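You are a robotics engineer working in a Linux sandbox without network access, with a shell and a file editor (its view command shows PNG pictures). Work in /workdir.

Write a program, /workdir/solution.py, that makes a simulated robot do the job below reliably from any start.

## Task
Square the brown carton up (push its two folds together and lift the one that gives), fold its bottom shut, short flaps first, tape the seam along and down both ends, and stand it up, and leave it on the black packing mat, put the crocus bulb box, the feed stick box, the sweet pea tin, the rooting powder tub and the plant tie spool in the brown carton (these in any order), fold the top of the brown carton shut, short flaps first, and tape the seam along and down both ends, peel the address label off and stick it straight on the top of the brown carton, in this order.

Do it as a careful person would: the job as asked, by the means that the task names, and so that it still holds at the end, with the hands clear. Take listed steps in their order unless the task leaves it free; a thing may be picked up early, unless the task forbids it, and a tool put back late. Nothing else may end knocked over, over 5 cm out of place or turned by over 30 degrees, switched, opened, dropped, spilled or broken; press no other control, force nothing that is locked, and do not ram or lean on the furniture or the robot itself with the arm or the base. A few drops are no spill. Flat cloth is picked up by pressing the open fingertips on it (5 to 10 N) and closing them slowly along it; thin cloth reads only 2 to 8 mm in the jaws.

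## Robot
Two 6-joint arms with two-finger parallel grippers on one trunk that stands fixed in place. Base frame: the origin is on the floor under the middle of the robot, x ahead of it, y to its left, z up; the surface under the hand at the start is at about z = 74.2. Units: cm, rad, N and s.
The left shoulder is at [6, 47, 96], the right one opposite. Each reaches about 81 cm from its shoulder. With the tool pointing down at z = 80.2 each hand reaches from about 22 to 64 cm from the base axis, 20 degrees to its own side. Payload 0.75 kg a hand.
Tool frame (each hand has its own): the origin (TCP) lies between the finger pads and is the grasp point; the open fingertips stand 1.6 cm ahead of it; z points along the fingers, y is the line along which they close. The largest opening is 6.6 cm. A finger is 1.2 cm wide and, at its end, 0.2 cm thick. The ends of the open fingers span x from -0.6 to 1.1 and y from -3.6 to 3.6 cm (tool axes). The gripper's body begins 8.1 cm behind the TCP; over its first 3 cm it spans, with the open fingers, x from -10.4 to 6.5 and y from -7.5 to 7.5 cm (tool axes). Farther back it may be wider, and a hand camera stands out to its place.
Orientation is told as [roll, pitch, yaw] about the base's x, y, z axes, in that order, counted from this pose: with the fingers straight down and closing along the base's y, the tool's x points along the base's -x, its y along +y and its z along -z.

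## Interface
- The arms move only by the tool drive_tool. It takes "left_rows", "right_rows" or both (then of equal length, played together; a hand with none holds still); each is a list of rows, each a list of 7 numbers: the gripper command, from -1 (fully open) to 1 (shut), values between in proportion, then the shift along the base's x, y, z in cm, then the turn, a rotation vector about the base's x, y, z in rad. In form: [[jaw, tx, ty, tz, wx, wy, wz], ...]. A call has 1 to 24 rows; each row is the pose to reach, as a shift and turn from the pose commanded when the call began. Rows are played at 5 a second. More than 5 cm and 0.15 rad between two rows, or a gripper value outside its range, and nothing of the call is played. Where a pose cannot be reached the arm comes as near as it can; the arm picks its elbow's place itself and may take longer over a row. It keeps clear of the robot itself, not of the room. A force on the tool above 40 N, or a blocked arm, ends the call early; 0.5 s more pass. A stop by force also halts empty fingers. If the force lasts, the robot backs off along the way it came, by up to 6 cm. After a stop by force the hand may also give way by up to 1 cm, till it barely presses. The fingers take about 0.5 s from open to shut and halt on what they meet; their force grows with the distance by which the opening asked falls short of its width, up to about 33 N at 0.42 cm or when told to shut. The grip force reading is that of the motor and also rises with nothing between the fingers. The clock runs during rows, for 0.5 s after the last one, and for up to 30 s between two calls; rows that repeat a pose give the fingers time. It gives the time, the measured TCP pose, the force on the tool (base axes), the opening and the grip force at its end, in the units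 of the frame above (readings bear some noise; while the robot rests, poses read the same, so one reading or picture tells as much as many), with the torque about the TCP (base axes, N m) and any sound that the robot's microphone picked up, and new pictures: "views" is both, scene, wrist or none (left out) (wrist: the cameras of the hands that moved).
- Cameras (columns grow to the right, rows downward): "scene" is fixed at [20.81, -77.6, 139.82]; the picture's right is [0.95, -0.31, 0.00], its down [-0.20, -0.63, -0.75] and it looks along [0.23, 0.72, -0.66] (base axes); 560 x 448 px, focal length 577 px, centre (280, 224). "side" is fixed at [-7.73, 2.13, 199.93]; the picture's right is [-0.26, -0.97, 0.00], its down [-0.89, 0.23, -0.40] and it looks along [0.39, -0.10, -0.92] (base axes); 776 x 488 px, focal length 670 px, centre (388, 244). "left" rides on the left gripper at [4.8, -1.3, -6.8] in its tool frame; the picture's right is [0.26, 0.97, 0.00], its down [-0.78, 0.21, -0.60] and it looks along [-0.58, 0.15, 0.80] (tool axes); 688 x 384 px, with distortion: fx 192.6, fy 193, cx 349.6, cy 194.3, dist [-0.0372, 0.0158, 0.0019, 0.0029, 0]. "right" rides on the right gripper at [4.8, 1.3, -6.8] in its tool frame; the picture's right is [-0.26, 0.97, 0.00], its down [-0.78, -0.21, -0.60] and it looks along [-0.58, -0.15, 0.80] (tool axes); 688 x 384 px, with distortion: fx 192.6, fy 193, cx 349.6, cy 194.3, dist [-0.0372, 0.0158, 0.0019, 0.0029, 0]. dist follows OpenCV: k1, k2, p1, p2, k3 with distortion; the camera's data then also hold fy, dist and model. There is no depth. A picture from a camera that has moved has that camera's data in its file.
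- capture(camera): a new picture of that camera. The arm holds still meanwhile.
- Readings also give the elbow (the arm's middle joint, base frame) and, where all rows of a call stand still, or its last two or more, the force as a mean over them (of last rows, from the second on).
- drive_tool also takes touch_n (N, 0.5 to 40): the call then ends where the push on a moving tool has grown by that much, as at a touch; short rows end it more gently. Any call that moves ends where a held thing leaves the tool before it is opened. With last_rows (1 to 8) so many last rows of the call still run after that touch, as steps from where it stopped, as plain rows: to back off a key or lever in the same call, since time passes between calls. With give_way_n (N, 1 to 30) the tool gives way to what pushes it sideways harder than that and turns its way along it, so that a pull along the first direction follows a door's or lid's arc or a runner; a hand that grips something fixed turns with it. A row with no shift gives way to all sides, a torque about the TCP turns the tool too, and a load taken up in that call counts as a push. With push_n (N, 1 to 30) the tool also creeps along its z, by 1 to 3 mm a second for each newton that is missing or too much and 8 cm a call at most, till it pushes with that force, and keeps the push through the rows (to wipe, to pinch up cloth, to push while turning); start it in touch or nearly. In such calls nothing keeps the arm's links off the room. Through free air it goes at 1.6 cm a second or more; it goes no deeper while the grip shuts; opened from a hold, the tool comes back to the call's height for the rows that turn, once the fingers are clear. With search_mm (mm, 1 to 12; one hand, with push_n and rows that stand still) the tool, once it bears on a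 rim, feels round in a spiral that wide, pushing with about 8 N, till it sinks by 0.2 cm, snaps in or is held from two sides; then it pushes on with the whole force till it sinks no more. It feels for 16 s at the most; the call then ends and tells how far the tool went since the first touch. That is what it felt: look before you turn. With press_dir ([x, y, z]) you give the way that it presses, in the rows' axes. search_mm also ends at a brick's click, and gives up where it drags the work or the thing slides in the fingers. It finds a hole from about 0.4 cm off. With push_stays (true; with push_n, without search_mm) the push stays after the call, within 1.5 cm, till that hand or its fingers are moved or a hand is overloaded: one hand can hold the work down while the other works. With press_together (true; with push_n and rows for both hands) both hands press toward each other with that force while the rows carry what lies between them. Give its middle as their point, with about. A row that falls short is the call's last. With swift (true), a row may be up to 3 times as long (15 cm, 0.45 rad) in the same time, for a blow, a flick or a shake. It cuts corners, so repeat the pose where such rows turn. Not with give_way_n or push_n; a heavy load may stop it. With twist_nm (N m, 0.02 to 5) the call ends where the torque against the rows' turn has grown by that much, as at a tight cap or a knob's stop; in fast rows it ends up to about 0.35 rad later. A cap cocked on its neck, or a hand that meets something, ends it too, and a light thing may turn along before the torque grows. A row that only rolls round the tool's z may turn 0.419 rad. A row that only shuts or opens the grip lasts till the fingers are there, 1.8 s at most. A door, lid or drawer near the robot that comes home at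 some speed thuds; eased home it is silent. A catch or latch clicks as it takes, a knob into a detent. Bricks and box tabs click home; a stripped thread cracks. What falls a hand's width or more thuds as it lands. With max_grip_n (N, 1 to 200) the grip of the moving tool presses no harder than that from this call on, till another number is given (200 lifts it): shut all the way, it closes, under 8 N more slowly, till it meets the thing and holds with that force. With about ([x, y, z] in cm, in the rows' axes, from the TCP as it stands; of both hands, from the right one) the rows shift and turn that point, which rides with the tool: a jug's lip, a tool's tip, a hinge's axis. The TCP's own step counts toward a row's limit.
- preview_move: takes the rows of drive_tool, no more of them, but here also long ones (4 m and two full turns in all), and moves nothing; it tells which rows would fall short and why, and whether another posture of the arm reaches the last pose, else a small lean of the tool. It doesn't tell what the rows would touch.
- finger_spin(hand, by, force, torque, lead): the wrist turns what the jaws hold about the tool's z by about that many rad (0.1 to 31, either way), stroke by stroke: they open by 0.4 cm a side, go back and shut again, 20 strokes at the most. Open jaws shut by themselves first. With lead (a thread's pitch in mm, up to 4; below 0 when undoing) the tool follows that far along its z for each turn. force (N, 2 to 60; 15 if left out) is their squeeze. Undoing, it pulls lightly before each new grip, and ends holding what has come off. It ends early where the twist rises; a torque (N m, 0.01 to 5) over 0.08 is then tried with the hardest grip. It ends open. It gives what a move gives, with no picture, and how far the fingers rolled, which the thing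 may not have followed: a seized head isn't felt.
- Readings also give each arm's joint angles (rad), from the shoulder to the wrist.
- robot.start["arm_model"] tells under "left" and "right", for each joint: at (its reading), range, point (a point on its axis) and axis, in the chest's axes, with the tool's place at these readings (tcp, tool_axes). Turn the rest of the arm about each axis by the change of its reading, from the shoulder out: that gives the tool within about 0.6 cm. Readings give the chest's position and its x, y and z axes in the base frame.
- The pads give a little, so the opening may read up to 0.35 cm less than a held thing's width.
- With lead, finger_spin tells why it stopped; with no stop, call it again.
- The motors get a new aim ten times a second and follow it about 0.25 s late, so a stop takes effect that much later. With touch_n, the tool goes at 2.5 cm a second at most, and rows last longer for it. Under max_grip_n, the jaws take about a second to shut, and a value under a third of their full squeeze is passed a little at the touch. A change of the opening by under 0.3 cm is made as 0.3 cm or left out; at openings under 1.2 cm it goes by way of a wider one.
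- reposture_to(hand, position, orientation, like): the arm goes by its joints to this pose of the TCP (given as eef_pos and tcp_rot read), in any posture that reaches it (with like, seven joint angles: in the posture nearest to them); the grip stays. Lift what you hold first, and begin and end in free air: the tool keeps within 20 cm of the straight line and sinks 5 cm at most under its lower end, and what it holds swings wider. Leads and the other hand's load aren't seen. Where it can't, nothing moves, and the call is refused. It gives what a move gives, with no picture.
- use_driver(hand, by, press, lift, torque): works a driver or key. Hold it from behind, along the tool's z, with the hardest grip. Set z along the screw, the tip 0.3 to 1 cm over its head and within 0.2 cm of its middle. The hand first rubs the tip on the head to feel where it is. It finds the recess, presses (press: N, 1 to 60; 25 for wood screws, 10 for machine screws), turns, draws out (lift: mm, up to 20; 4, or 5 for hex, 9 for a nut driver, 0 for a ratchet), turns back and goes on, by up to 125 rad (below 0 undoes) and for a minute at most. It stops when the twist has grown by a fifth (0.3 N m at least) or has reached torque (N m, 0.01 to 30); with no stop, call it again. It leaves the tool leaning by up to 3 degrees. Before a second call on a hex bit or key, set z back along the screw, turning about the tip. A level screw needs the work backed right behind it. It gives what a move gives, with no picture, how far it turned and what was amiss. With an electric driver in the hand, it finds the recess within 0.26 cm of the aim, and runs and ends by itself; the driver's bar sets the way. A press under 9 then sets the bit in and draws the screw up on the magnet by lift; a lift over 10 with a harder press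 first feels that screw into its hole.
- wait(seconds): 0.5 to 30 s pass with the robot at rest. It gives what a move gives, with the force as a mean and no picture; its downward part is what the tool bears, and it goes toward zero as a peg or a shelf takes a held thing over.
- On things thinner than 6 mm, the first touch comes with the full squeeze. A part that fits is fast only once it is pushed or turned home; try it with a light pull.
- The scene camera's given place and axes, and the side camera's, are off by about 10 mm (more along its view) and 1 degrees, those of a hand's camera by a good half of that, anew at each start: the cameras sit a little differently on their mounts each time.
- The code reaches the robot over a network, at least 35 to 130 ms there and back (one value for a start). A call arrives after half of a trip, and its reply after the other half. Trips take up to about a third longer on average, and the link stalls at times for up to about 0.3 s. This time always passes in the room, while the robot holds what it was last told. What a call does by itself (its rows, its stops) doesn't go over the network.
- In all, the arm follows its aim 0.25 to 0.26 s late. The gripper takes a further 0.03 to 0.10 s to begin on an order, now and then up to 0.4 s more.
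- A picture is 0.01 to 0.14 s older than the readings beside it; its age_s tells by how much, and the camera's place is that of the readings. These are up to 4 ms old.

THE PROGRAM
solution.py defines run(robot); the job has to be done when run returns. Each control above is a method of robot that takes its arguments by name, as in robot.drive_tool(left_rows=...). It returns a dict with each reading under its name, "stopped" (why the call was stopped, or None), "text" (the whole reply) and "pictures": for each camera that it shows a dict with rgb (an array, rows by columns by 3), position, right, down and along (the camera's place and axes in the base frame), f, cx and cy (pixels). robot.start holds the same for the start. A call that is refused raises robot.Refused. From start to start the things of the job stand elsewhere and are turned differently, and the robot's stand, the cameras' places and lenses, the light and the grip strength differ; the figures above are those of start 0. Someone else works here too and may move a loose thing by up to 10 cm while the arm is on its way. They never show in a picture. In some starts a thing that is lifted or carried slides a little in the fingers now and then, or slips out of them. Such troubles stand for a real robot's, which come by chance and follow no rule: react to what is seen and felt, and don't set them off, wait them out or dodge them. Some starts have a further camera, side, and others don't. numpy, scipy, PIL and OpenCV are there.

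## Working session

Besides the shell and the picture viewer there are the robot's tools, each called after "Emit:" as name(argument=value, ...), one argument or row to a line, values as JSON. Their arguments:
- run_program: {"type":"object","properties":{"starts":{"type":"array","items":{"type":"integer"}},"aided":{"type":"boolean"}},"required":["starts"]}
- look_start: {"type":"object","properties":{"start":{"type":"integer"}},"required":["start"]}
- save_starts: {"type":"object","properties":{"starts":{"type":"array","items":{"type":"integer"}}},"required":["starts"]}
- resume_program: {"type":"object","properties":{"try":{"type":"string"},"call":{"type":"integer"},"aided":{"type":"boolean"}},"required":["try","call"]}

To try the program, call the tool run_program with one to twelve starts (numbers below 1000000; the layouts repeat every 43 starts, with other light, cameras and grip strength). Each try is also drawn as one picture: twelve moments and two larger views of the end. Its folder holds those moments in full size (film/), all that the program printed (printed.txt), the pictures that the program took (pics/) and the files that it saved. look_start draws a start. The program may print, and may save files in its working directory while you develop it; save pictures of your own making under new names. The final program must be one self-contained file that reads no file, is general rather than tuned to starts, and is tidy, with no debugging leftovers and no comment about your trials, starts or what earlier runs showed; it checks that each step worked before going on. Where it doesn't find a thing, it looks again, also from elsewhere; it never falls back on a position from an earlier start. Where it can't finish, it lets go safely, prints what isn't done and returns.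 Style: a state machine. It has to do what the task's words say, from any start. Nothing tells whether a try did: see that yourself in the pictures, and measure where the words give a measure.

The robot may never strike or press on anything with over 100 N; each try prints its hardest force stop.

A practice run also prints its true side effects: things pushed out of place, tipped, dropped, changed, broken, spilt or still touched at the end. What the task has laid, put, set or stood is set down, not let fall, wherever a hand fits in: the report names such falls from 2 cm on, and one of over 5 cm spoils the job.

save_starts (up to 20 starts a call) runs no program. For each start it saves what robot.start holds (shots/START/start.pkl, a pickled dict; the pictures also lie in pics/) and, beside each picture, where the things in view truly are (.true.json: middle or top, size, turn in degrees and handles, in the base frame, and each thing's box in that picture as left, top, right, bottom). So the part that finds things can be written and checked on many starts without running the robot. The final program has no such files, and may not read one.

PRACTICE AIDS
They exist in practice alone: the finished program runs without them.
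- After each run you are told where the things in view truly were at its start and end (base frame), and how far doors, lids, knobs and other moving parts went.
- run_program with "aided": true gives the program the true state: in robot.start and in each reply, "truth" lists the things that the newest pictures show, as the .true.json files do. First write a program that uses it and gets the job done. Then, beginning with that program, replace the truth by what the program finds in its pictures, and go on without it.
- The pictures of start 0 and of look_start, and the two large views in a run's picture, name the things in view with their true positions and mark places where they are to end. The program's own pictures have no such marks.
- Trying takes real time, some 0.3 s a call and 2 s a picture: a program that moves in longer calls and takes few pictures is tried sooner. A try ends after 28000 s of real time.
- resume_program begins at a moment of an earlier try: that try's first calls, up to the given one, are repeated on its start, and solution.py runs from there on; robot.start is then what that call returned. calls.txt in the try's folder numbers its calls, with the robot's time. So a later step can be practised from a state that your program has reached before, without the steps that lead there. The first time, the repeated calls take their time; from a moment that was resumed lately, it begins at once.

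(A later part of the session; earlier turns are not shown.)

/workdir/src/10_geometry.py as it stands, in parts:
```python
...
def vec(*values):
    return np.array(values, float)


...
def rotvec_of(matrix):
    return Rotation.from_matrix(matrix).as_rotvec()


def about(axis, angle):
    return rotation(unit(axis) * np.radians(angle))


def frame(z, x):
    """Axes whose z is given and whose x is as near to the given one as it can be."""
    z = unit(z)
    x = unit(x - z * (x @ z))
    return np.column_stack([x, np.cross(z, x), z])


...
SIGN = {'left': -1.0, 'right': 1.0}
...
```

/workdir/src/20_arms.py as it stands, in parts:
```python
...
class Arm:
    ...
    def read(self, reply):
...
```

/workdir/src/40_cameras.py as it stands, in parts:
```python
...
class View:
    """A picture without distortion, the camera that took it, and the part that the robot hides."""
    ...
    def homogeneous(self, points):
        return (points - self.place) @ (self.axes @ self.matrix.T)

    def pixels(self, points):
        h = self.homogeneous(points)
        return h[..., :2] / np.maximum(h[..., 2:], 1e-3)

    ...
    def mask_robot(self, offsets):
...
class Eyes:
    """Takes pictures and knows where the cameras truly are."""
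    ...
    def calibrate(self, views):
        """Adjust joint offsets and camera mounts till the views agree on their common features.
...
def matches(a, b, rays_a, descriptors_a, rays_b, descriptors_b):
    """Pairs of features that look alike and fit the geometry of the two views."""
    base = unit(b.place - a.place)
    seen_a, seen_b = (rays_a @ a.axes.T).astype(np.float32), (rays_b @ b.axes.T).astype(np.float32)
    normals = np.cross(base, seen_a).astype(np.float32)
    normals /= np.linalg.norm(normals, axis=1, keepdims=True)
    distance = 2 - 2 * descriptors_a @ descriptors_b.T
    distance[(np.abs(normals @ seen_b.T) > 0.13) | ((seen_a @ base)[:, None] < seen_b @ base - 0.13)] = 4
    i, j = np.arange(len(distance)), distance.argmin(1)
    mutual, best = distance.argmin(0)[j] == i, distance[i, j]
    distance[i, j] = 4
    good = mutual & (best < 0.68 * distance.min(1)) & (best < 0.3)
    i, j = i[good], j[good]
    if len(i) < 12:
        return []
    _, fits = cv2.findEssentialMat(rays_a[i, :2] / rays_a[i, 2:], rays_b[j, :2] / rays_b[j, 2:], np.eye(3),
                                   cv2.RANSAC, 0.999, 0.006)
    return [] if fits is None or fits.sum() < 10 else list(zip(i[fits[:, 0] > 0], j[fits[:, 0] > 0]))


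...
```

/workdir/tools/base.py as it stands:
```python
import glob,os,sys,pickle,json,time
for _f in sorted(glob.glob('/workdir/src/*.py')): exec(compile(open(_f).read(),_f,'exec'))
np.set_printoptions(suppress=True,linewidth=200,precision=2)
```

Emit:
run_program(
  starts=[21,31,37,39,3,22],
  aided=true,
)

```text
start 21: the program ran to its end; ended at 49 s after 31 calls; force stops 0; side effects: none; picture: runs/080_start21/film.png
truly, at the start (base frame, cm): brown carton middle [38.5, 0.5, 74.4], turned -90.0 degrees; black packing mat top [38.5, -7.0, 74.2], turned 90.0 degrees; crocus bulb box middle [33.4, 27.2, 76.0], turned -89.0 degrees; brown carton inside top [34.0, 0.5, 82.0], turned -90.0 degrees; feed stick box middle [42.5, 24.8, 75.2], turned -70.0 degrees; sweet pea tin middle [54.4, 19.2, 75.1], turned -37.0 degrees; rooting powder tub middle [56.6, 27.4, 76.0], turned -85.0 degrees; plant tie spool middle [56.5, 3.4, 76.0], turned 29.0 degrees; address label middle [61.5, -17.0, 81.5], turned -90.0 degrees; hanging planter middle [57.0, 41.0, 121.1], turned 90.0 degrees; brown carton front bottom flap middle [29.6, 0.5, 74.4], turned to 0.0 degrees (shut 90.0, open 0.0); brown carton back bottom flap middle [29.6, -14.5, 75.3], turned to 0.0 degrees (shut 90.0, open 0.0); brown carton left wall middle [38.5, 4.0, 75.0], turned to 2.0 degrees (shut 90.0, open 0.0); brown carton left bottom flap middle [30.0, 4.0, 75.0], turned to 0.0 degrees (shut 90.0, open 0.0); brown carton back wall middle [38.5, -14.5, 75.3], turned to 178.0 degrees (shut 90.0, open 0.0); brown carton left top flap middle [47.0, 4.0, 75.0], turned to 0.0 degrees (shut 90.0, open 0.0)
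truly, at the end (base frame, cm): black packing mat top [38.5, -7.0, 74.2], turned 90.0 degrees; crocus bulb box middle [33.4, 27.2, 76.0], turned -89.0 degrees; brown carton inside top [34.0, 0.5, 82.0], turned -90.0 degrees; feed stick box middle [42.5, 24.8, 75.2], turned -70.0 degrees; sweet pea tin middle [54.4, 19.2, 75.1], turned -37.0 degrees; rooting powder tub middle [56.6, 27.4, 76.0], turned -85.0 degrees; plant tie spool middle [56.5, 3.4, 76.0], turned 29.0 degrees; address label middle [61.5, -17.0, 81.5], turned -90.0 degrees; hanging planter middle [57.0, 41.0, 121.1], turned 90.0 degrees; red tape gun middle [42.9, -35.8, 76.9], turned 5.0 degrees; cream windowsill pot middle [41.0, -74.0, 79.0], turned -75.0 degrees; brown carton right bottom flap middle [30.0, -18.0, 74.6], turned to -0.0 degrees (shut 90.0, open 0.0); tube plug middle [49.6, 64.4, 74.7], turned -90.0 degrees; brown carton back bottom flap middle [29.6, -14.5, 75.3], turned to 0.0 degrees (shut 90.0, open 0.0); terracotta windowsill pot middle [55.0, -74.0, 79.0], turned -75.0 degrees; brown carton back wall middle [38.5, -14.5, 75.3], turned to 178.0 degrees (shut 90.0, open 0.0)
truly, parts that move: brown carton front bottom flap turns from 90 (shut) to 0 (open) degrees: 0 at the start, 0 to 0 on the way, 0 at the end; brown carton back bottom flap turns from 90 (shut) to 0 (open) degrees: 0 at the start, 0 to 0 on the way, 0 at the end; brown carton left wall turns from 90 (shut) to 0 (open) degrees: 2 at the start, 2 to 2 on the way, 2 at the end; brown carton left bottom flap turns from 90 (shut) to 0 (open) degrees: 0 at the start, 0 to 0 on the way, 0 at the end; brown carton back wall turns from 90 (shut) to 0 (open) degrees: 178 at the start, 178 to 178 on the way, 178 at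 the end; brown carton left top flap turns from 90 (shut) to 0 (open) degrees: 0 at the start, 0 to 0 on the way, 0 at the end; brown carton back top flap turns from 90 (shut) to 0 (open) degrees: 0 at the start, 0 to 0 on the way, 0 at the end; brown carton front top flap turns from 90 (shut) to 0 (open) degrees: 0 at the start, 0 to 0 on the way, 0 at the end
left [-0.1   0.12 -1.  ] [-0.01  0.01  0.03]
right [-0.06 -0.11 -0.97] [-0.06 -0.08 -0.12]
{'scene': 127, 'right': 1822, 'left': 2463, 'side': 299} 29.000423431396484 [array([-0.37, -0.19,  0.15, -0.15,  1.48,  0.02]), array([ 0.92, -0.43,  0.47, -1.2 , -0.98,  2.27])] 48.5

start 31: the program ran to its end; ended at 44 s after 31 calls; force stops 0; side effects: none; picture: runs/080_start31/film.png
truly, at the start (base frame, cm): brown carton middle [43.5, 0.5, 74.4], turned -90.0 degrees; black packing mat top [43.5, -7.0, 74.2], turned 90.0 degrees; crocus bulb box middle [33.9, 31.4, 76.0], turned 103.0 degrees; brown carton inside top [39.0, 0.5, 82.0], turned -90.0 degrees; feed stick box middle [61.5, 7.4, 75.3], turned 82.0 degrees; sweet pea tin middle [53.8, 21.5, 75.1], turned -87.0 degrees; rooting powder tub middle [60.6, -4.6, 76.1], turned -166.0 degrees; plant tie spool middle [62.4, 21.8, 76.0], turned -41.0 degrees; address label middle [66.5, -17.0, 81.5], turned -90.0 degrees; brown carton back bottom flap middle [34.6, -14.5, 75.3], turned to 0.0 degrees (shut 90.0, open 0.0); brown carton back wall middle [43.5, -14.5, 75.3], turned to 178.0 degrees (shut 90.0, open 0.0); brown carton front bottom flap middle [34.6, 0.5, 74.4], turned to 0.0 degrees (shut 90.0, open 0.0); brown carton left bottom flap middle [35.0, 4.0, 75.0], turned to 0.0 degrees (shut 90.0, open 0.0); brown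 carton back top flap middle [52.4, -14.5, 75.3], turned to 0.0 degrees (shut 90.0, open 0.0); brown carton left wall middle [43.5, 4.0, 75.0], turned to 2.0 degrees (shut 90.0, open 0.0); hanging planter middle [62.0, 41.0, 121.1], turned 90.0 degrees
truly, at the end (base frame, cm): black packing mat top [43.5, -7.0, 74.2], turned 90.0 degrees; crocus bulb box middle [33.9, 31.4, 76.0], turned 103.0 degrees; brown carton inside top [39.0, 0.5, 82.0], turned -90.0 degrees; feed stick box middle [61.5, 7.4, 75.3], turned 82.0 degrees; sweet pea tin middle [53.8, 21.5, 75.1], turned -87.0 degrees; rooting powder tub middle [60.6, -4.6, 76.1], turned -166.0 degrees; plant tie spool middle [62.4, 21.8, 76.0], turned -41.0 degrees; address label middle [66.5, -17.0, 81.5], turned -90.0 degrees; hanging planter middle [62.0, 41.0, 121.1], turned 90.0 degrees; red tape gun middle [47.9, -35.8, 76.9], turned 5.0 degrees; cream windowsill pot middle [46.0, -74.0, 79.0], turned -75.0 degrees; brown carton back bottom flap middle [34.6, -14.5, 75.3], turned to 0.0 degrees (shut 90.0, open 0.0); brown carton right wall middle [43.5, -18.0, 74.6], turned to 2.0 degrees (shut 90.0, open 0.0); tube plug middle [54.6, 64.4, 74.7], turned -90.0 degrees
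truly, parts that move: brown carton back bottom flap turns from 90 (shut) to 0 (open) degrees: 0 at the start, 0 to 0 on the way, 0 at the end; brown carton back wall turns from 90 (shut) to 0 (open) degrees: 178 at the start, 178 to 178 on the way, 178 at the end; brown carton front bottom flap turns from 90 (shut) to 0 (open) degrees: 0 at the start, 0 to 0 on the way, 0 at the end; brown carton left bottom flap turns from 90 (shut) to 0 (open) degrees: 0 at the start, 0 to 0 on the way, 0 at the end; brown carton back top flap turns from 90 (shut) to 0 (open) degrees: 0 at the start, 0 to 0 on the way, 0 at the end; brown carton left wall turns from 90 (shut) to 0 (open) degrees: 2 at the start, 2 to 2 on the way, 2 at the end; brown carton left top flap turns from 90 (shut) to 0 (open) degrees: 0 at the start, 0 to 0 on the way, 0 at the end; brown carton right bottom flap turns from 90 (shut) to 0 (open) degrees: -0 at the start, -0 to -0 on the way, -0 at the end
left [-0.09  0.12 -0.98] [-0.04  0.01  0.04]
right [ 0.  0. -1.] [-0.11 -0.02 -0.2 ]
{'scene': 163, 'right': 2470, 'left': 2081, 'side': 276} 29.729838132858276 [array([ 0.48, -0.23,  0.22, -2.84,  0.71, -1.89]), array([ 0.17, -0.16, -0.41,  0.83,  0.84,  0.07])] 44.1

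start 37: the program ran to its end; ended at 46 s after 31 calls; force stops 0; side effects: none; picture: runs/080_start37/film.png
truly, at the start (base frame, cm): brown carton middle [37.5, -10.4, 74.4], turned -93.0 degrees; black packing mat top [38.5, -12.0, 74.2], turned 90.0 degrees; crocus bulb box middle [38.4, 30.0, 76.0], turned -127.0 degrees; brown carton inside top [33.0, -10.2, 82.0], turned -93.0 degrees; feed stick box middle [41.0, 17.9, 75.2], turned -88.0 degrees; sweet pea tin middle [55.4, 24.9, 75.1], turned 88.0 degrees; rooting powder tub middle [50.6, 13.8, 76.0], turned -79.0 degrees; plant tie spool middle [55.0, -10.4, 76.1], turned 97.0 degrees; address label middle [58.3, -24.0, 81.5], turned -90.0 degrees; brown carton back wall middle [36.8, -25.4, 75.3], turned to 178.0 degrees (shut 90.0, open 0.0); brown carton back bottom flap middle [27.9, -25.0, 75.3], turned to 0.0 degrees (shut 90.0, open 0.0); brown carton right wall middle [36.6, -28.9, 74.6], turned to 2.0 degrees (shut 90.0, open 0.0); brown carton back top flap middle [45.6, -25.8, 75.3], turned to 0.0 degrees (shut 90.0, open 0.0); brown carton left wall middle [37.6, -6.9, 75.0], turned to 2.0 degrees (shut 90.0, open 0.0); brown carton front bottom flap middle [28.6, -10.0, 74.4], turned to 0.0 degrees (shut 90.0, open 0.0); brown carton front top flap middle [46.3, -10.8, 74.4], turned to 0.0 degrees (shut 90.0, open 0.0)
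truly, at the end (base frame, cm): brown carton middle [37.5, -10.4, 74.4], turned -93.0 degrees; black packing mat top [38.5, -12.0, 74.2], turned 90.0 degrees; crocus bulb box middle [38.4, 30.0, 76.0], turned -127.0 degrees; brown carton inside top [33.0, -10.2, 82.0], turned -93.0 degrees; feed stick box middle [41.0, 17.9, 75.2], turned -88.0 degrees; sweet pea tin middle [55.4, 24.9, 75.1], turned 88.0 degrees; rooting powder tub middle [50.6, 13.8, 76.0], turned -79.0 degrees; plant tie spool middle [55.0, -10.4, 76.1], turned 97.0 degrees; address label middle [58.3, -24.0, 81.5], turned -90.0 degrees; hanging planter middle [57.0, 36.0, 121.1], turned 90.0 degrees; red tape gun middle [44.8, -44.8, 76.9], turned 3.0 degrees; brown carton right bottom flap middle [28.1, -28.5, 74.6], turned to -0.0 degrees (shut 90.0, open 0.0); brown carton right wall middle [36.6, -28.9, 74.6], turned to 2.0 degrees (shut 90.0, open 0.0); brown carton back bottom flap middle [27.9, -25.0, 75.3], turned to 0.0 degrees (shut 90.0, open 0.0); brown carton back wall middle [36.8, -25.4, 75.3], turned to 178.0 degrees (shut 90.0, open 0.0); brown carton right top flap middle [45.1, -29.3, 74.6], turned to -0.0 degrees (shut 90.0, open 0.0)
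truly, parts that move: brown carton back wall turns from 90 (shut) to 0 (open) degrees: 178 at the start, 178 to 178 on the way, 178 at the end; brown carton back bottom flap turns from 90 (shut) to 0 (open) degrees: 0 at the start, 0 to 0 on the way, 0 at the end; brown carton right wall turns from 90 (shut) to 0 (open) degrees: 2 at the start, 2 to 2 on the way, 2 at the end; brown carton back top flap turns from 90 (shut) to 0 (open) degrees: 0 at the start, 0 to 0 on the way, 0 at the end; brown carton left wall turns from 90 (shut) to 0 (open) degrees: 2 at the start, 2 to 2 on the way, 2 at the end; brown carton front bottom flap turns from 90 (shut) to 0 (open) degrees: 0 at the start, 0 to 0 on the way, 0 at the end; brown carton front top flap turns from 90 (shut) to 0 (open) degrees: 0 at the start, 0 to 0 on the way, 0 at the end; brown carton left bottom flap turns from 90 (shut) to 0 (open) degrees: 0 at the start, 0 to 0 on the way, 0 at the end
left [-0.21 -0.19 -0.7 ] [ 0.01  0.04 -0.15]
right [-0.16 -0.1  -1.02] [-0.11 -0.07 -0.19]
{'scene': 126, 'right': 1998, 'left': 2967, 'side': 281} 38.13662075996399 [array([ 1.31,  0.12,  0.15, -2.99, -1.81,  0.24]), array([-1.22,  0.03, -0.15,  2.76,  0.58, -1.23])] 45.5

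start 39: the program ran to its end; ended at 43 s after 31 calls; force stops 0; side effects: none; picture: runs/080_start39/film.png
truly, at the start (base frame, cm): brown carton middle [38.5, -4.5, 74.4], turned -90.0 degrees; black packing mat top [38.5, -12.0, 74.2], turned 90.0 degrees; crocus bulb box middle [29.9, 13.3, 76.1], turned -117.0 degrees; brown carton inside top [34.0, -4.5, 82.0], turned -90.0 degrees; feed stick box middle [39.8, 20.6, 75.2], turned 112.0 degrees; sweet pea tin middle [48.8, 16.5, 75.1], turned -87.0 degrees; rooting powder tub middle [57.8, 16.1, 76.0], turned -44.0 degrees; plant tie spool middle [56.1, -9.6, 76.1], turned -110.0 degrees; address label middle [61.5, -22.0, 81.5], turned -90.0 degrees; cream windowsill pot middle [41.0, -79.0, 79.0], turned -75.0 degrees; hanging planter middle [57.0, 36.0, 121.1], turned 90.0 degrees; slate windowsill pot middle [40.5, -93.0, 79.0], turned -75.0 degrees; terracotta windowsill pot middle [55.0, -79.0, 79.0], turned -75.0 degrees; brown carton left wall middle [38.5, -1.0, 75.0], turned to 2.0 degrees (shut 90.0, open 0.0); brown carton left bottom flap middle [30.0, -1.0, 75.0], turned to 0.0 degrees (shut 90.0, open 0.0); brown carton left top flap middle [47.0, -1.0, 75.0], turned to 0.0 degrees (shut 90.0, open 0.0)
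truly, at the end (base frame, cm): brown carton middle [38.5, -4.5, 74.4], turned -90.0 degrees; black packing mat top [38.5, -12.0, 74.2], turned 90.0 degrees; crocus bulb box middle [29.9, 13.3, 76.1], turned -117.0 degrees; brown carton inside top [34.0, -4.5, 82.0], turned -90.0 degrees; feed stick box middle [39.8, 20.6, 75.2], turned 112.0 degrees; sweet pea tin middle [48.8, 16.5, 75.1], turned -87.0 degrees; rooting powder tub middle [57.8, 16.1, 76.0], turned -44.0 degrees; plant tie spool middle [56.1, -9.6, 76.1], turned -110.0 degrees; address label middle [61.5, -22.0, 81.5], turned -90.0 degrees; hanging planter middle [57.0, 36.0, 121.1], turned 90.0 degrees; red tape gun middle [42.9, -40.8, 76.9], turned 5.0 degrees; brown carton right bottom flap middle [30.0, -23.0, 74.6], turned to -0.0 degrees (shut 90.0, open 0.0); tube plug middle [49.6, 59.4, 74.7], turned -90.0 degrees; brown carton back bottom flap middle [29.6, -19.5, 75.3], turned to 0.0 degrees (shut 90.0, open 0.0); cream windowsill pot middle [41.0, -79.0, 79.0], turned -75.0 degrees; brown carton back wall middle [38.5, -19.5, 75.3], turned to 178.0 degrees (shut 90.0, open 0.0)
truly, parts that move: brown carton left wall turns from 90 (shut) to 0 (open) degrees: 2 at the start, 2 to 2 on the way, 2 at the end; brown carton left bottom flap turns from 90 (shut) to 0 (open) degrees: 0 at the start, 0 to 0 on the way, 0 at the end; brown carton left top flap turns from 90 (shut) to 0 (open) degrees: 0 at the start, 0 to 0 on the way, 0 at the end; brown carton back bottom flap turns from 90 (shut) to 0 (open) degrees: 0 at the start, 0 to 0 on the way, 0 at the end; brown carton back wall turns from 90 (shut) to 0 (open) degrees: 178 at the start, 178 to 178 on the way, 178 at the end; brown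 carton right bottom flap turns from 90 (shut) to 0 (open) degrees: -0 at the start, -0 to -0 on the way, -0 at the end; brown carton right wall turns from 90 (shut) to 0 (open) degrees: 2 at the start, 2 to 2 on the way, 2 at the end; brown carton back top flap turns from 90 (shut) to 0 (open) degrees: 0 at the start, 0 to 0 on the way, 0 at the end
left [-0.08  0.06 -0.98] [0.01 0.   0.07]
right [ 0.02  0.   -0.91] [-0.04  0.03 -0.19]
{'scene': 414, 'right': 2675, 'left': 3068, 'side': 323} 32.55009603500366 [array([ 0.05, -0.31,  0.5 , -1.6 , -1.56,  0.81]), array([ 0.96,  0.41, -0.84, -1.28, -1.1 , -3.66])] 42.5

start 3: the program ran to its end; ended at 46 s after 31 calls; force stops 0; side effects: none; picture: runs/080_start3/film.png
truly, at the start (base frame, cm): brown carton middle [31.6, 0.5, 74.4], turned -79.0 degrees; black packing mat top [38.5, -7.0, 74.2], turned 90.0 degrees; crocus bulb box middle [35.0, 19.3, 76.1], turned 103.0 degrees; brown carton inside top [27.3, -0.3, 82.0], turned -79.0 degrees; feed stick box middle [33.5, 36.3, 75.2], turned 9.0 degrees; sweet pea tin middle [47.6, 28.1, 75.1], turned 17.0 degrees; rooting powder tub middle [57.7, 8.9, 76.0], turned -31.0 degrees; plant tie spool middle [56.1, -9.3, 76.1], turned 132.0 degrees; address label middle [65.8, -18.9, 81.5], turned -101.0 degrees; brown carton back wall middle [34.5, -14.2, 75.3], turned to 178.0 degrees (shut 90.0, open 0.0); brown carton back top flap middle [43.2, -12.5, 75.3], turned to 0.0 degrees (shut 90.0, open 0.0); brown carton back bottom flap middle [25.8, -15.9, 75.3], turned to 0.0 degrees (shut 90.0, open 0.0); hanging planter middle [57.0, 41.0, 121.1], turned 90.0 degrees; brown carton left wall middle [31.0, 4.0, 75.0], turned to 2.0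 degrees (shut 90.0, open 0.0); brown carton front top flap middle [40.4, 2.2, 74.4], turned to 0.0 degrees (shut 90.0, open 0.0); brown carton front bottom flap middle [22.9, -1.2, 74.4], turned to 0.0 degrees (shut 90.0, open 0.0)
truly, at the end (base frame, cm): brown carton middle [31.6, 0.5, 74.4], turned -79.0 degrees; black packing mat top [38.5, -7.0, 74.2], turned 90.0 degrees; crocus bulb box middle [35.0, 19.3, 76.1], turned 103.0 degrees; brown carton inside top [27.3, -0.3, 82.0], turned -79.0 degrees; feed stick box middle [33.5, 36.3, 75.2], turned 9.0 degrees; sweet pea tin middle [47.6, 28.1, 75.1], turned 17.0 degrees; rooting powder tub middle [57.7, 8.9, 76.0], turned -31.0 degrees; plant tie spool middle [56.1, -9.3, 76.1], turned 132.0 degrees; address label middle [65.8, -18.9, 81.5], turned -101.0 degrees; hanging planter middle [57.0, 41.0, 121.1], turned 90.0 degrees; red tape gun middle [41.6, -34.8, 76.9], turned 4.0 degrees; cream windowsill pot middle [41.0, -74.0, 79.0], turned -75.0 degrees; brown carton right bottom flap middle [26.8, -19.2, 74.6], turned to -0.0 degrees (shut 90.0, open 0.0); tube plug middle [49.6, 64.4, 74.7], turned -90.0 degrees; brown carton back bottom flap middle [25.8, -15.9, 75.3], turned to 0.0 degrees (shut 90.0, open 0.0); terracotta windowsill pot middle [55.0, -74.0, 79.0], turned -75.0 degrees
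truly, parts that move: brown carton back wall turns from 90 (shut) to 0 (open) degrees: 178 at the start, 178 to 178 on the way, 178 at the end; brown carton back top flap turns from 90 (shut) to 0 (open) degrees: 0 at the start, 0 to 0 on the way, 0 at the end; brown carton back bottom flap turns from 90 (shut) to 0 (open) degrees: 0 at the start, 0 to 0 on the way, 0 at the end; brown carton left wall turns from 90 (shut) to 0 (open) degrees: 2 at the start, 2 to 2 on the way, 2 at the end; brown carton front top flap turns from 90 (shut) to 0 (open) degrees: 0 at the start, 0 to 0 on the way, 0 at the end; brown carton front bottom flap turns from 90 (shut) to 0 (open) degrees: 0 at the start, 0 to 0 on the way, 0 at the end; brown carton left top flap turns from 90 (shut) to 0 (open) degrees: 0 at the start, 0 to 0 on the way, 0 at the end; brown carton left bottom flap turns from 90 (shut) to 0 (open) degrees: 0 at the start, 0 to 0 on the way, 0 at the end
left [-0.1   0.09 -1.  ] [ 0.01  0.05 -0.01]
right [-0.04 -0.01 -1.02] [-0.03 -0.    0.14]
{'scene': 112, 'right': 2165, 'left': 2585, 'side': 284} 38.88426899909973 [array([-1.71, -0.07,  0.12,  5.14, -0.12, -0.28]), array([ 0.8 ,  0.23, -0.07, -2.94,  0.52, -0.92])] 46.3

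start 22: the program ran to its end; ended at 46 s after 31 calls; force stops 0; side effects: none; picture: runs/080_start22/film.png
truly, at the start (base frame, cm): brown carton middle [39.0, -18.5, 74.4], turned -77.0 degrees; black packing mat top [43.5, -22.0, 74.2], turned 90.0 degrees; crocus bulb box middle [35.1, 5.3, 76.1], turned 107.0 degrees; brown carton inside top [34.7, -19.5, 82.0], turned -77.0 degrees; feed stick box middle [43.7, 9.3, 75.2], turned 100.0 degrees; sweet pea tin middle [41.7, 21.9, 75.1], turned -169.0 degrees; rooting powder tub middle [55.5, 11.0, 76.0], turned -141.0 degrees; plant tie spool middle [63.8, 11.4, 76.0], turned -11.0 degrees; address label middle [68.7, -32.5, 81.5], turned -97.0 degrees; brown carton left wall middle [38.2, -15.1, 75.0], turned to 2.0 degrees (shut 90.0, open 0.0); brown carton left bottom flap middle [30.0, -17.0, 75.0], turned to 0.0 degrees (shut 90.0, open 0.0); brown carton front bottom flap middle [30.4, -20.5, 74.4], turned to 0.0 degrees (shut 90.0, open 0.0); brown carton left top flap middle [46.5, -13.1, 75.0], turned to 0.0 degrees (shut 90.0, open 0.0); brown carton back wall middle [42.5, -33.1, 75.3], turned to 178.0 degrees (shut 90.0, open 0.0); brown carton back bottom flap middle [33.8, -35.1, 75.3], turned to 0.0 degrees (shut 90.0, open 0.0); brown carton front top flap middle [47.7, -16.4, 74.4], turned to 0.0 degrees (shut 90.0, open 0.0)
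truly, at the end (base frame, cm): brown carton middle [39.0, -18.5, 74.4], turned -77.0 degrees; black packing mat top [43.5, -22.0, 74.2], turned 90.0 degrees; crocus bulb box middle [35.1, 5.3, 76.1], turned 107.0 degrees; brown carton inside top [34.7, -19.5, 82.0], turned -77.0 degrees; feed stick box middle [43.7, 9.3, 75.2], turned 100.0 degrees; sweet pea tin middle [41.7, 21.9, 75.1], turned -169.0 degrees; rooting powder tub middle [55.5, 11.0, 76.0], turned -141.0 degrees; plant tie spool middle [63.8, 11.4, 76.0], turned -11.0 degrees; address label middle [68.7, -32.5, 81.5], turned -97.0 degrees; brown carton back bottom flap middle [33.8, -35.1, 75.3], turned to 0.0 degrees (shut 90.0, open 0.0); brown carton back wall middle [42.5, -33.1, 75.3], turned to 178.0 degrees (shut 90.0, open 0.0); red tape gun middle [49.6, -52.5, 76.9], turned -5.0 degrees; hanging planter middle [62.0, 26.0, 121.1], turned 90.0 degrees; tube plug middle [54.6, 49.4, 74.7], turned -90.0 degrees; brown carton front bottom flap middle [30.4, -20.5, 74.4], turned to 0.0 degrees (shut 90.0, open 0.0); brown carton back top flap middle [51.1, -31.0, 75.3], turned to 0.0 degrees (shut 90.0, open 0.0)
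truly, parts that move: brown carton left wall turns from 90 (shut) to 0 (open) degrees: 2 at the start, 2 to 2 on the way, 2 at the end; brown carton left bottom flap turns from 90 (shut) to 0 (open) degrees: 0 at the start, 0 to 0 on the way, 0 at the end; brown carton front bottom flap turns from 90 (shut) to 0 (open) degrees: 0 at the start, 0 to 0 on the way, 0 at the end; brown carton left top flap turns from 90 (shut) to 0 (open) degrees: 0 at the start, 0 to 0 on the way, 0 at the end; brown carton back wall turns from 90 (shut) to 0 (open) degrees: 178 at the start, 178 to 178 on the way, 178 at the end; brown carton back bottom flap turns from 90 (shut) to 0 (open) degrees: 0 at the start, 0 to 0 on the way, 0 at the end; brown carton front top flap turns from 90 (shut) to 0 (open) degrees: 0 at the start, 0 to 0 on the way, 0 at the end; brown carton back top flap turns from 90 (shut) to 0 (open) degrees: 0 at the start, 0 to 0 on the way, 0 at the end
left [-0.07 -0.04 -0.99] [-0.04 -0.09  0.16]
right [-0.08 -0.06 -1.03] [-0.11 -0.09 -0.2 ]
{'scene': 216, 'right': 1969, 'left': 2886, 'side': 319} 34.30561184883118 [array([-0.29, -0.11,  0.13, -0.04, -0.82, -2.24]), array([-0.17, -0.31,  0.19,  1.38, -1.61, -0.46])] 46.0
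```

```bash
cd /workdir; ls -la --time-style=full-iso runs/08*/printed.txt
```

```text
-rw-r--r-- 1 agent agent 275 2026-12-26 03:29:50.133108357 +0000 runs/080_start21/printed.txt
-rw-r--r-- 1 agent agent 274 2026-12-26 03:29:37.083802525 +0000 runs/080_start22/printed.txt
-rw-r--r-- 1 agent agent 274 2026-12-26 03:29:41.442446945 +0000 runs/080_start3/printed.txt
-rw-r--r-- 1 agent agent 269 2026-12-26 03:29:49.350882964 +0000 runs/080_start31/printed.txt
-rw-r--r-- 1 agent agent 274 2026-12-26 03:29:40.863430428 +0000 runs/080_start37/printed.txt
-rw-r--r-- 1 agent agent 271 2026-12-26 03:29:33.684366818 +0000 runs/080_start39/printed.txt
```

```bash
cd /workdir; cat > tools/vw.py <<'EOF'
exec(open('/workdir/tools/base.py').read())
class FakeArm:
    def __init__(s,side): s.side=side; s.offset=np.zeros(6)
    def correct(s,c): s.offset=s.offset+c
class FakeRobot:
    def __init__(s): s.arms=[FakeArm(x) for x in SIGN]
def mkview(d):
    v=View.__new__(View); vars(v).update(d); return v
def load_survey(run):
    vs,mounts,truth=pickle.load(open(run+'/views.pkl','rb')); e=Eyes.__new__(Eyes); e.robot=FakeRobot(); e.mounts=dict(mounts); e.fixed=[n for n in mounts if n not in SIGN]
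    return e,[mkview(d) for d in vs]
def truth_of(st):
    T={}
    for f in glob.glob('/workdir/shots/%d/pics/*.true.json'%(st%43)):
        for t in json.load(open(f))['things']: T[t['name']]=t
    return T
def poly(im,v,P,col=(0,0,255),sc=1):
    P=np.array(P,float); P=np.vstack([P,P[:1]])
    for a,b in zip(P[:-1],P[1:]):
        L=a+(b-a)*np.linspace(0,1,20)[:,None]; L=L[v.homogeneous(L)[:,2]>1]
        if len(L)>1:
            uv=(v.pixels(L)+0.5)*sc-0.5; uv=uv[np.abs(uv).max(1)<3000]
            if len(uv)>1: cv2.polylines(im,[(uv*16).astype(np.int32)],False,col,1,cv2.LINE_AA,4)
def sheet(ims,cols,out,scale=1.0):
    h=max(i.shape[0] for i in ims); w=max(i.shape[1] for i in ims)
    ims=[cv2.copyMakeBorder(i,0,h-i.shape[0],0,w-i.shape[1],0) for i in ims]
    while len(ims)%cols: ims.append(ims[0]*0)
    im=np.vstack([np.hstack(ims[i:i+cols]) for i in range(0,len(ims),cols)])
    cv2.imwrite(out,cv2.resize(im,None,fx=scale,fy=scale,interpolation=cv2.INTER_AREA))
def shade(v):
    im=v.rgb[:,:,::-1].copy(); im[~v.open]=im[~v.open]*0.7+np.array([60,0,0]); return im
EOF
cat > cal/b1.py <<'EOF'
exec(open('/workdir/tools/vw.py').read())
import cProfile,pstats
for st in (21,31,37,39,3,22):
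    e,vs=load_survey('/workdir/runs/080_start%d'%st); m0=dict(e.mounts); t=time.time()
    if st==21:
        pr=cProfile.Profile(); pr.enable()
    print(st,e.calibrate(vs),time.time()-t)
    if st==21: pr.disable(); pstats.Stats(pr).sort_stats('tottime').print_stats(5)
    for n in m0: print('  ',n,e.mounts[n][0]-m0[n][0],np.degrees(rotvec_of(e.mounts[n][1]@m0[n][1].T)))
    pickle.dump([vars(v) for v in vs],open('/workdir/cal/v%d.pkl'%st,'wb'))
    if st==31:
        T=truth_of(st); ims=[]
        for v in vs:
            im=shade(v)
            for n,t in T.items():
                if 'size' in t and 'carton' not in n and 'planter' not in n:
                    c=vec(*t['centre'][:2],t['foot_top_z'][1]) if 'centre' in t else vec(*t['top']); a,b=t['size'][:2]
                    poly(im,v,c+np.array([[-a,-b,0],[a,-b,0],[a,b,0],[-a,b,0]])/2@about(Z,t['yaw']).T)
            ims.append(im)
        sheet([ims[i] for i in (0,1,4,5,10,13,16,17)],2,'/workdir/tmp/a.png',0.9)
EOF
python3 cal/b1.py 2>&1 | grep -v "^$" | cut -c1-170
```

```text
21 {'scene': 127, 'right': 1822, 'left': 2463, 'side': 299} 16.454009294509888
         160042 function calls in 16.453 seconds
   Ordered by: internal time
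   List reduced from 141 to 5 due to restriction <5>
   ncalls  tottime  percall  cumtime  percall filename:lineno(function)
      153   12.154    0.079   12.154    0.079 {findEssentialMat}
      153    1.747    0.011   14.511    0.095 /workdir/src/40_cameras.py:147(matches)
       18    1.267    0.070    1.267    0.070 {method 'detectAndCompute' of 'cv2.Feature2D' objects}
      306    0.479    0.002    0.479    0.002 {method 'argmin' of 'numpy.ndarray' objects}
       74    0.151    0.002    0.151    0.002 {method 'at' of 'numpy.ufunc' objects}
   scene [-0.04  0.85  0.08] [-0.29  0.56  0.43]
   right [-0.41  0.28  0.83] [-0.14  0.12  0.07]
   left [-0.6   0.58  0.6 ] [ 0.02  0.1  -0.03]
   side [-0.61  0.79 -0.15] [-0.09 -0.15  0.61]
31 {'scene': 163, 'right': 2470, 'left': 2081, 'side': 276} 15.336903810501099
   scene [-0.24 -0.83 -1.06] [0.2  0.13 1.37]
   right [-0.16 -0.46  0.65] [-0.32  0.47  0.03]
   left [ 0.77 -0.13  0.45] [ 0.39 -0.21  0.07]
   side [-0.14  0.57 -0.74] [ 0.53 -0.01 -0.27]
37 {'scene': 126, 'right': 1998, 'left': 2967, 'side': 281} 13.320965766906738
   scene [-0.12 -0.15 -0.81] [-0.36 -0.32  0.5 ]
   right [-0.97 -0.07  0.7 ] [ 0.21  0.13 -0.06]
   left [ 0.59 -0.39 -0.5 ] [-0.5   0.51  0.01]
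   side [ 0.84  0.36 -0.22] [-0.14 -0.05 -0.79]
39 {'scene': 414, 'right': 2675, 'left': 3068, 'side': 323} 11.128313541412354
   scene [ 0.26 -0.55  0.14] [0.17 0.2  0.97]
   right [0.37 0.38 0.19] [ 0.12  0.15 -0.17]
   left [ 0.05  0.42 -0.29] [-0.46  0.29 -0.06]
   side [ 0.13 -0.39 -1.01] [ 0.26 -0.73  0.22]
3 {'scene': 112, 'right': 2165, 'left': 2585, 'side': 284} 14.616102457046509
   scene [-0.26 -0.21 -1.84] [ 0.11  1.02 -0.17]
   right [-0.49 -0.7   0.74] [0.52 0.49 0.  ]
   left [ 0.06  0.19 -0.28] [-0.29  0.35 -0.  ]
   side [0.01 0.06 0.61] [ 0.54  0.23 -0.15]
22 {'scene': 216, 'right': 1969, 'left': 2886, 'side': 319} 12.073807954788208
   scene [ 0.01  0.19 -1.04] [ 0.72 -0.56  0.4 ]
   right [-1.43 -0.16  0.92] [ 0.43  0.2  -0.03]
   left [-0.42  0.54  0.5 ] [-0.01  0.13  0.06]
   side [ 0.56  0.36 -0.7 ] [ 0.27 -0.21  0.29]
```

View /workdir/tmp/a.png

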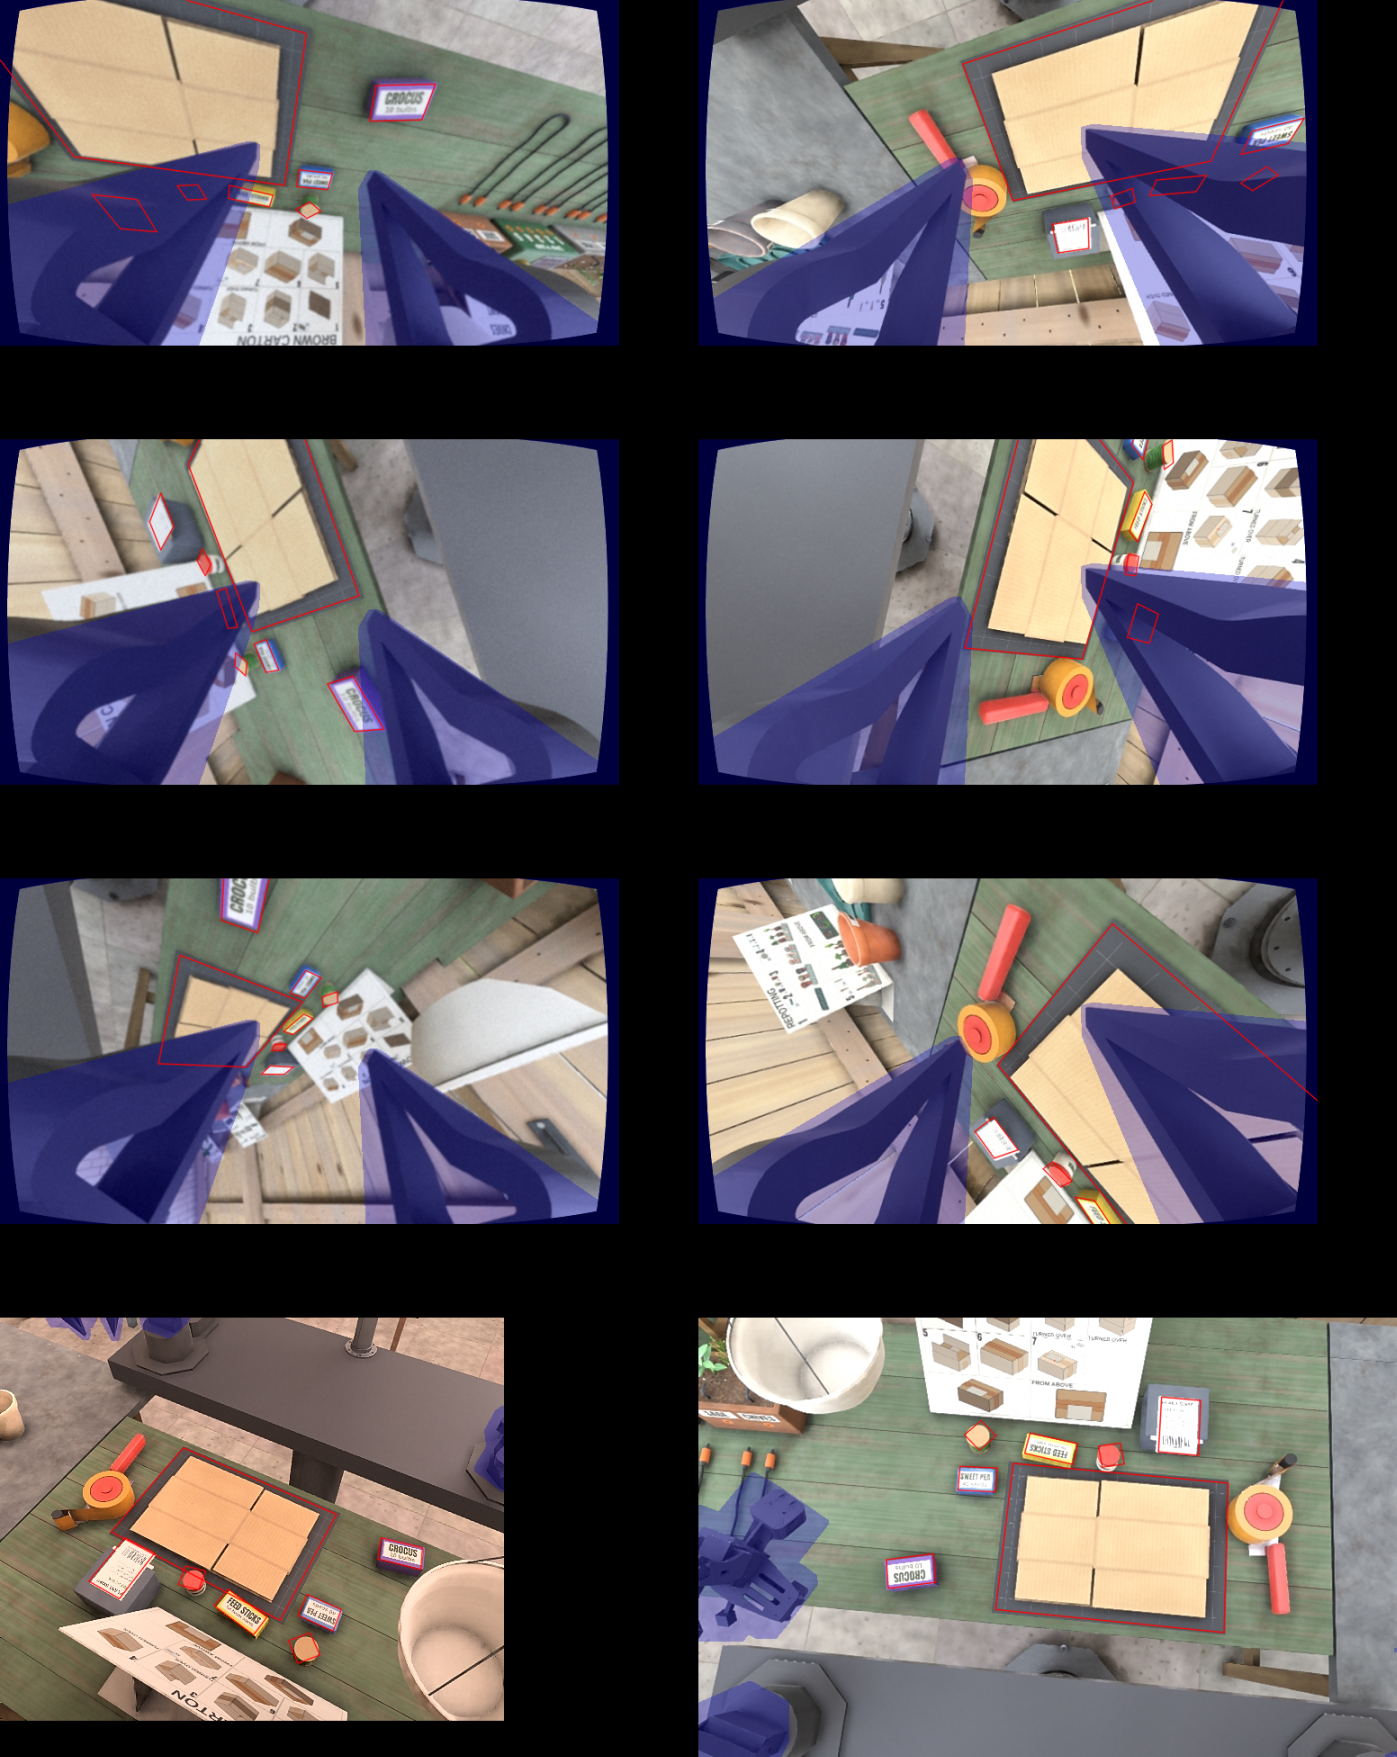

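```bash
cd /workdir; sed -i 's/cv2.RANSAC, 0.999, 0.006)/cv2.RANSAC, 0.99, 0.006, 100)/' src/40_cameras.py; cat > cal/b2.py <<'EOF'
exec(open('/workdir/tools/vw.py').read())
ims=[]
for st in (21,31,37,39,3,22):
    e,v0=load_survey('/workdir/runs/080_start%d'%st); vs=[mkview(d) for d in pickle.load(open('/workdir/cal/v%d.pkl'%st,'rb'))]
    e2,v2=load_survey('/workdir/runs/080_start%d'%st); t=time.time(); print(e2.calibrate(v2),time.time()-t)
    for h in SIGN:
        mx=np.max([v.rgb for v in v0 if v.name==h],0)[:,:,::-1].copy(); sc=6; big=cv2.resize(mx,None,fx=sc,fy=sc,interpolation=cv2.INTER_CUBIC)
        v=[x for x in v0 if x.name==h][0]; w=v.arms[h][1]
        for s in (-1,1):
            P=np.array([[-.6,s*w/2,1.6],[.6,s*w/2,1.6],[.6,s*(w/2+.2),1.6],[-.6,s*(w/2+.2),1.6]])
            v.place,v.axes=e.mounts[h]; poly(big,v,P,(0,0,255),sc); c=(v.pixels(P.mean(0))*sc).astype(int)
            v.place,v.axes=e2.mounts[h]; poly(big,v,P,(0,255,255),sc)
            ims.append(big[c[1]-110:c[1]+130,c[0]-120:c[0]+120].copy())
sheet(ims,8,'/workdir/tmp/a.png',0.8)
EOF
python3 cal/b2.py
```

```text
{'scene': 117, 'right': 1702, 'left': 2410, 'side': 302} 5.609081983566284
{'scene': 162, 'right': 2420, 'left': 2062, 'side': 270} 5.1816794872283936
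{'scene': 114, 'right': 1963, 'left': 2915, 'side': 275} 4.241113901138306
{'scene': 421, 'right': 2643, 'left': 3075, 'side': 317} 4.099903345108032
{'scene': 104, 'right': 2123, 'left': 2539, 'side': 284} 4.2336297035217285
{'scene': 212, 'right': 1896, 'left': 2857, 'side': 310} 4.652444362640381
```

View /workdir/tmp/a.png

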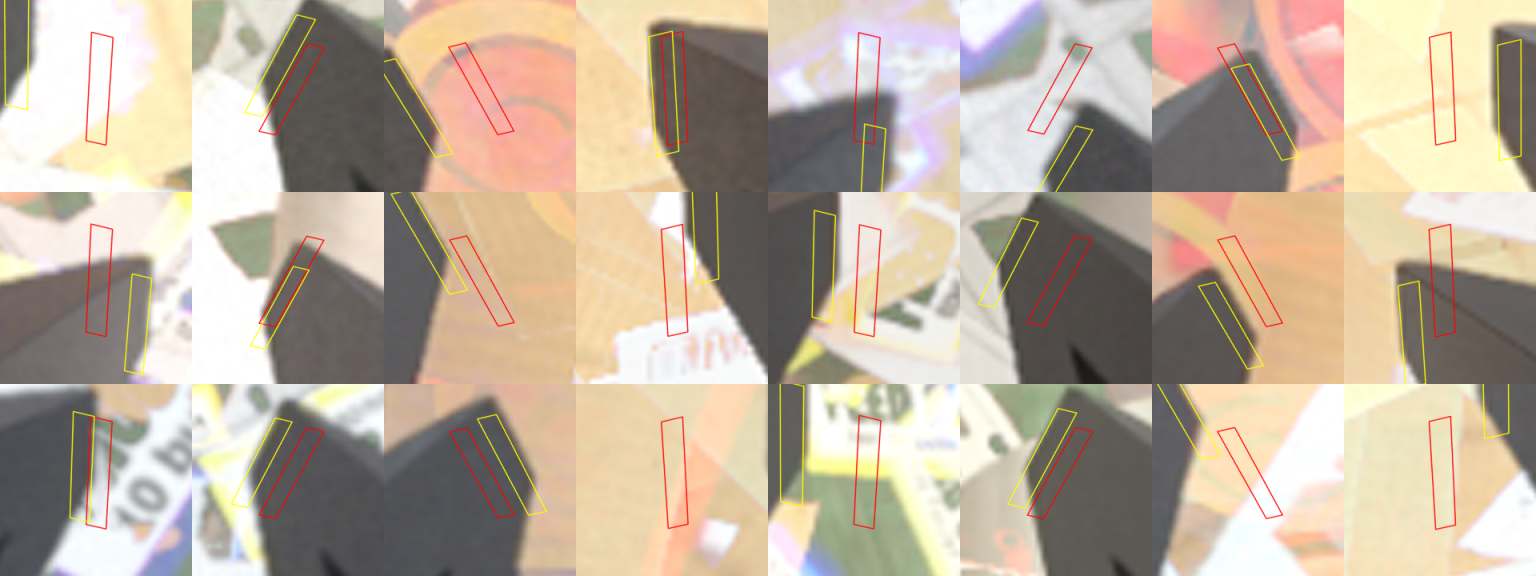

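```bash
cd /workdir; cat > cal/c1.py <<'EOF'
exec(open('/workdir/tools/vw.py').read())
import collections
class A:
    def __init__(s,side,S): s.side=side; s.q=np.delete(S[side+'_joint angles'],2); s.offset=np.zeros(6); s.width=6.6
def table_colour(views):
    px=[]
    for v in views:
        G=np.stack(np.meshgrid(np.arange(30,60.),np.arange(-45,45.),[74.]),-1).reshape(-1,3); uv=v.pixels(G).round().astype(int)
        ok=(v.homogeneous(G)[:,2]>5)&(uv>=0).all(1)&(uv<v.size[::-1]).all(1); uv=uv[ok]; uv=uv[v.open[uv[:,1],uv[:,0]]]
        px.append(cv2.blur(v.rgb,(5,5))[uv[:,1],uv[:,0]])
    px=np.log(np.vstack(px)+1.); g=px@[-.5,1,-.5]
    return np.exp(np.median(px[g>np.quantile(g,0.75)],0))
out=collections.defaultdict(list); ims=[]
for st in range(40):
    if st==25: continue
    S=pickle.load(open('/workdir/shots/%d/start.pkl'%st,'rb'))
    for n in ('scene','side'):
        p=S['pictures'][n]; v=View(n,p,[A(h,S) for h in SIGN]); v.place=vec(*p['position']); v.axes=frame(p['along'],vec(*p['right'])); v.mask_robot({h:np.zeros(6) for h in SIGN})
        t=table_colour([v]); out['t'].append(t)
        if n=='scene':
            G=np.stack([*np.meshgrid(np.arange(45,-60,-.3),np.arange(75,20,-.3))[::-1],np.full((184,350),76.)],-1); uv=v.pixels(G).astype(np.float32)
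            ims.append(np.clip(cv2.remap(v.rgb,uv[...,0],uv[...,1],1)*vec(100,125,98)/t,0,255).astype(np.uint8)[:,:,::-1])
t=np.array(out['t']); print(np.quantile(t,[0,.1,.5,.9,1],axis=0)); print(np.quantile(t/t[:,1:2],[0,.1,.5,.9,1],axis=0))
sheet(ims,5,'/workdir/tmp/a.png',0.9)
for st in (21,31,37,39,3,22):
    vs=[mkview(d) for d in pickle.load(open('/workdir/cal/v%d.pkl'%st,'rb'))]
    print(st,[table_colour([v for v in vs if v.name==n]).round() for n in ('left','right','scene','side')],[int(table_colour([v])[1]) for v in vs if v.name=='left'])
EOF
python3 cal/c1.py
```

```text
[[ 95.   103.    80.  ]
 [108.4  120.    93.  ]
 [124.5  137.   110.25]
 [142.9  157.   127.3 ]
 [156.   169.   138.  ]]
[[0.88 1.   0.71]
 [0.89 1.   0.77]
 [0.91 1.   0.8 ]
 [0.94 1.   0.82]
 [1.07 1.   0.86]]
21 [array([139., 155., 121.]), array([129., 131.,  97.]), array([144., 156., 128.]), array([108., 123.,  96.])] [142, 155, 166, 166, 175, 137, 161, 158]
31 [array([123., 141., 120.]), array([143., 151., 118.]), array([129., 121.,  88.]), array([139., 155., 128.])] [133, 129, 152, 155, 165, 138, 136, 149]
37 [array([140., 151., 121.]), array([117., 125.,  97.]), array([137., 156., 134.]), array([113., 125., 101.])] [155, 136, 180, 149, 156, 171, 149, 149]
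39 [array([123., 135., 106.]), array([127., 130.,  98.]), array([115., 124.,  95.]), array([140., 137.,  97.])] [141, 137, 145, 135, 147, 130, 131, 141]
3 [array([124., 142., 121.]), array([120., 134., 108.]), array([126., 139., 119.]), array([118., 129., 105.])] [126, 149, 146, 152, 151, 138, 137, 149]
22 [array([142., 159., 123.]), array([237., 230., 191.]), array([167., 178., 149.]), array([120., 135., 109.])] [156, 152, 177, 149, 171, 156, 156, 175]
```

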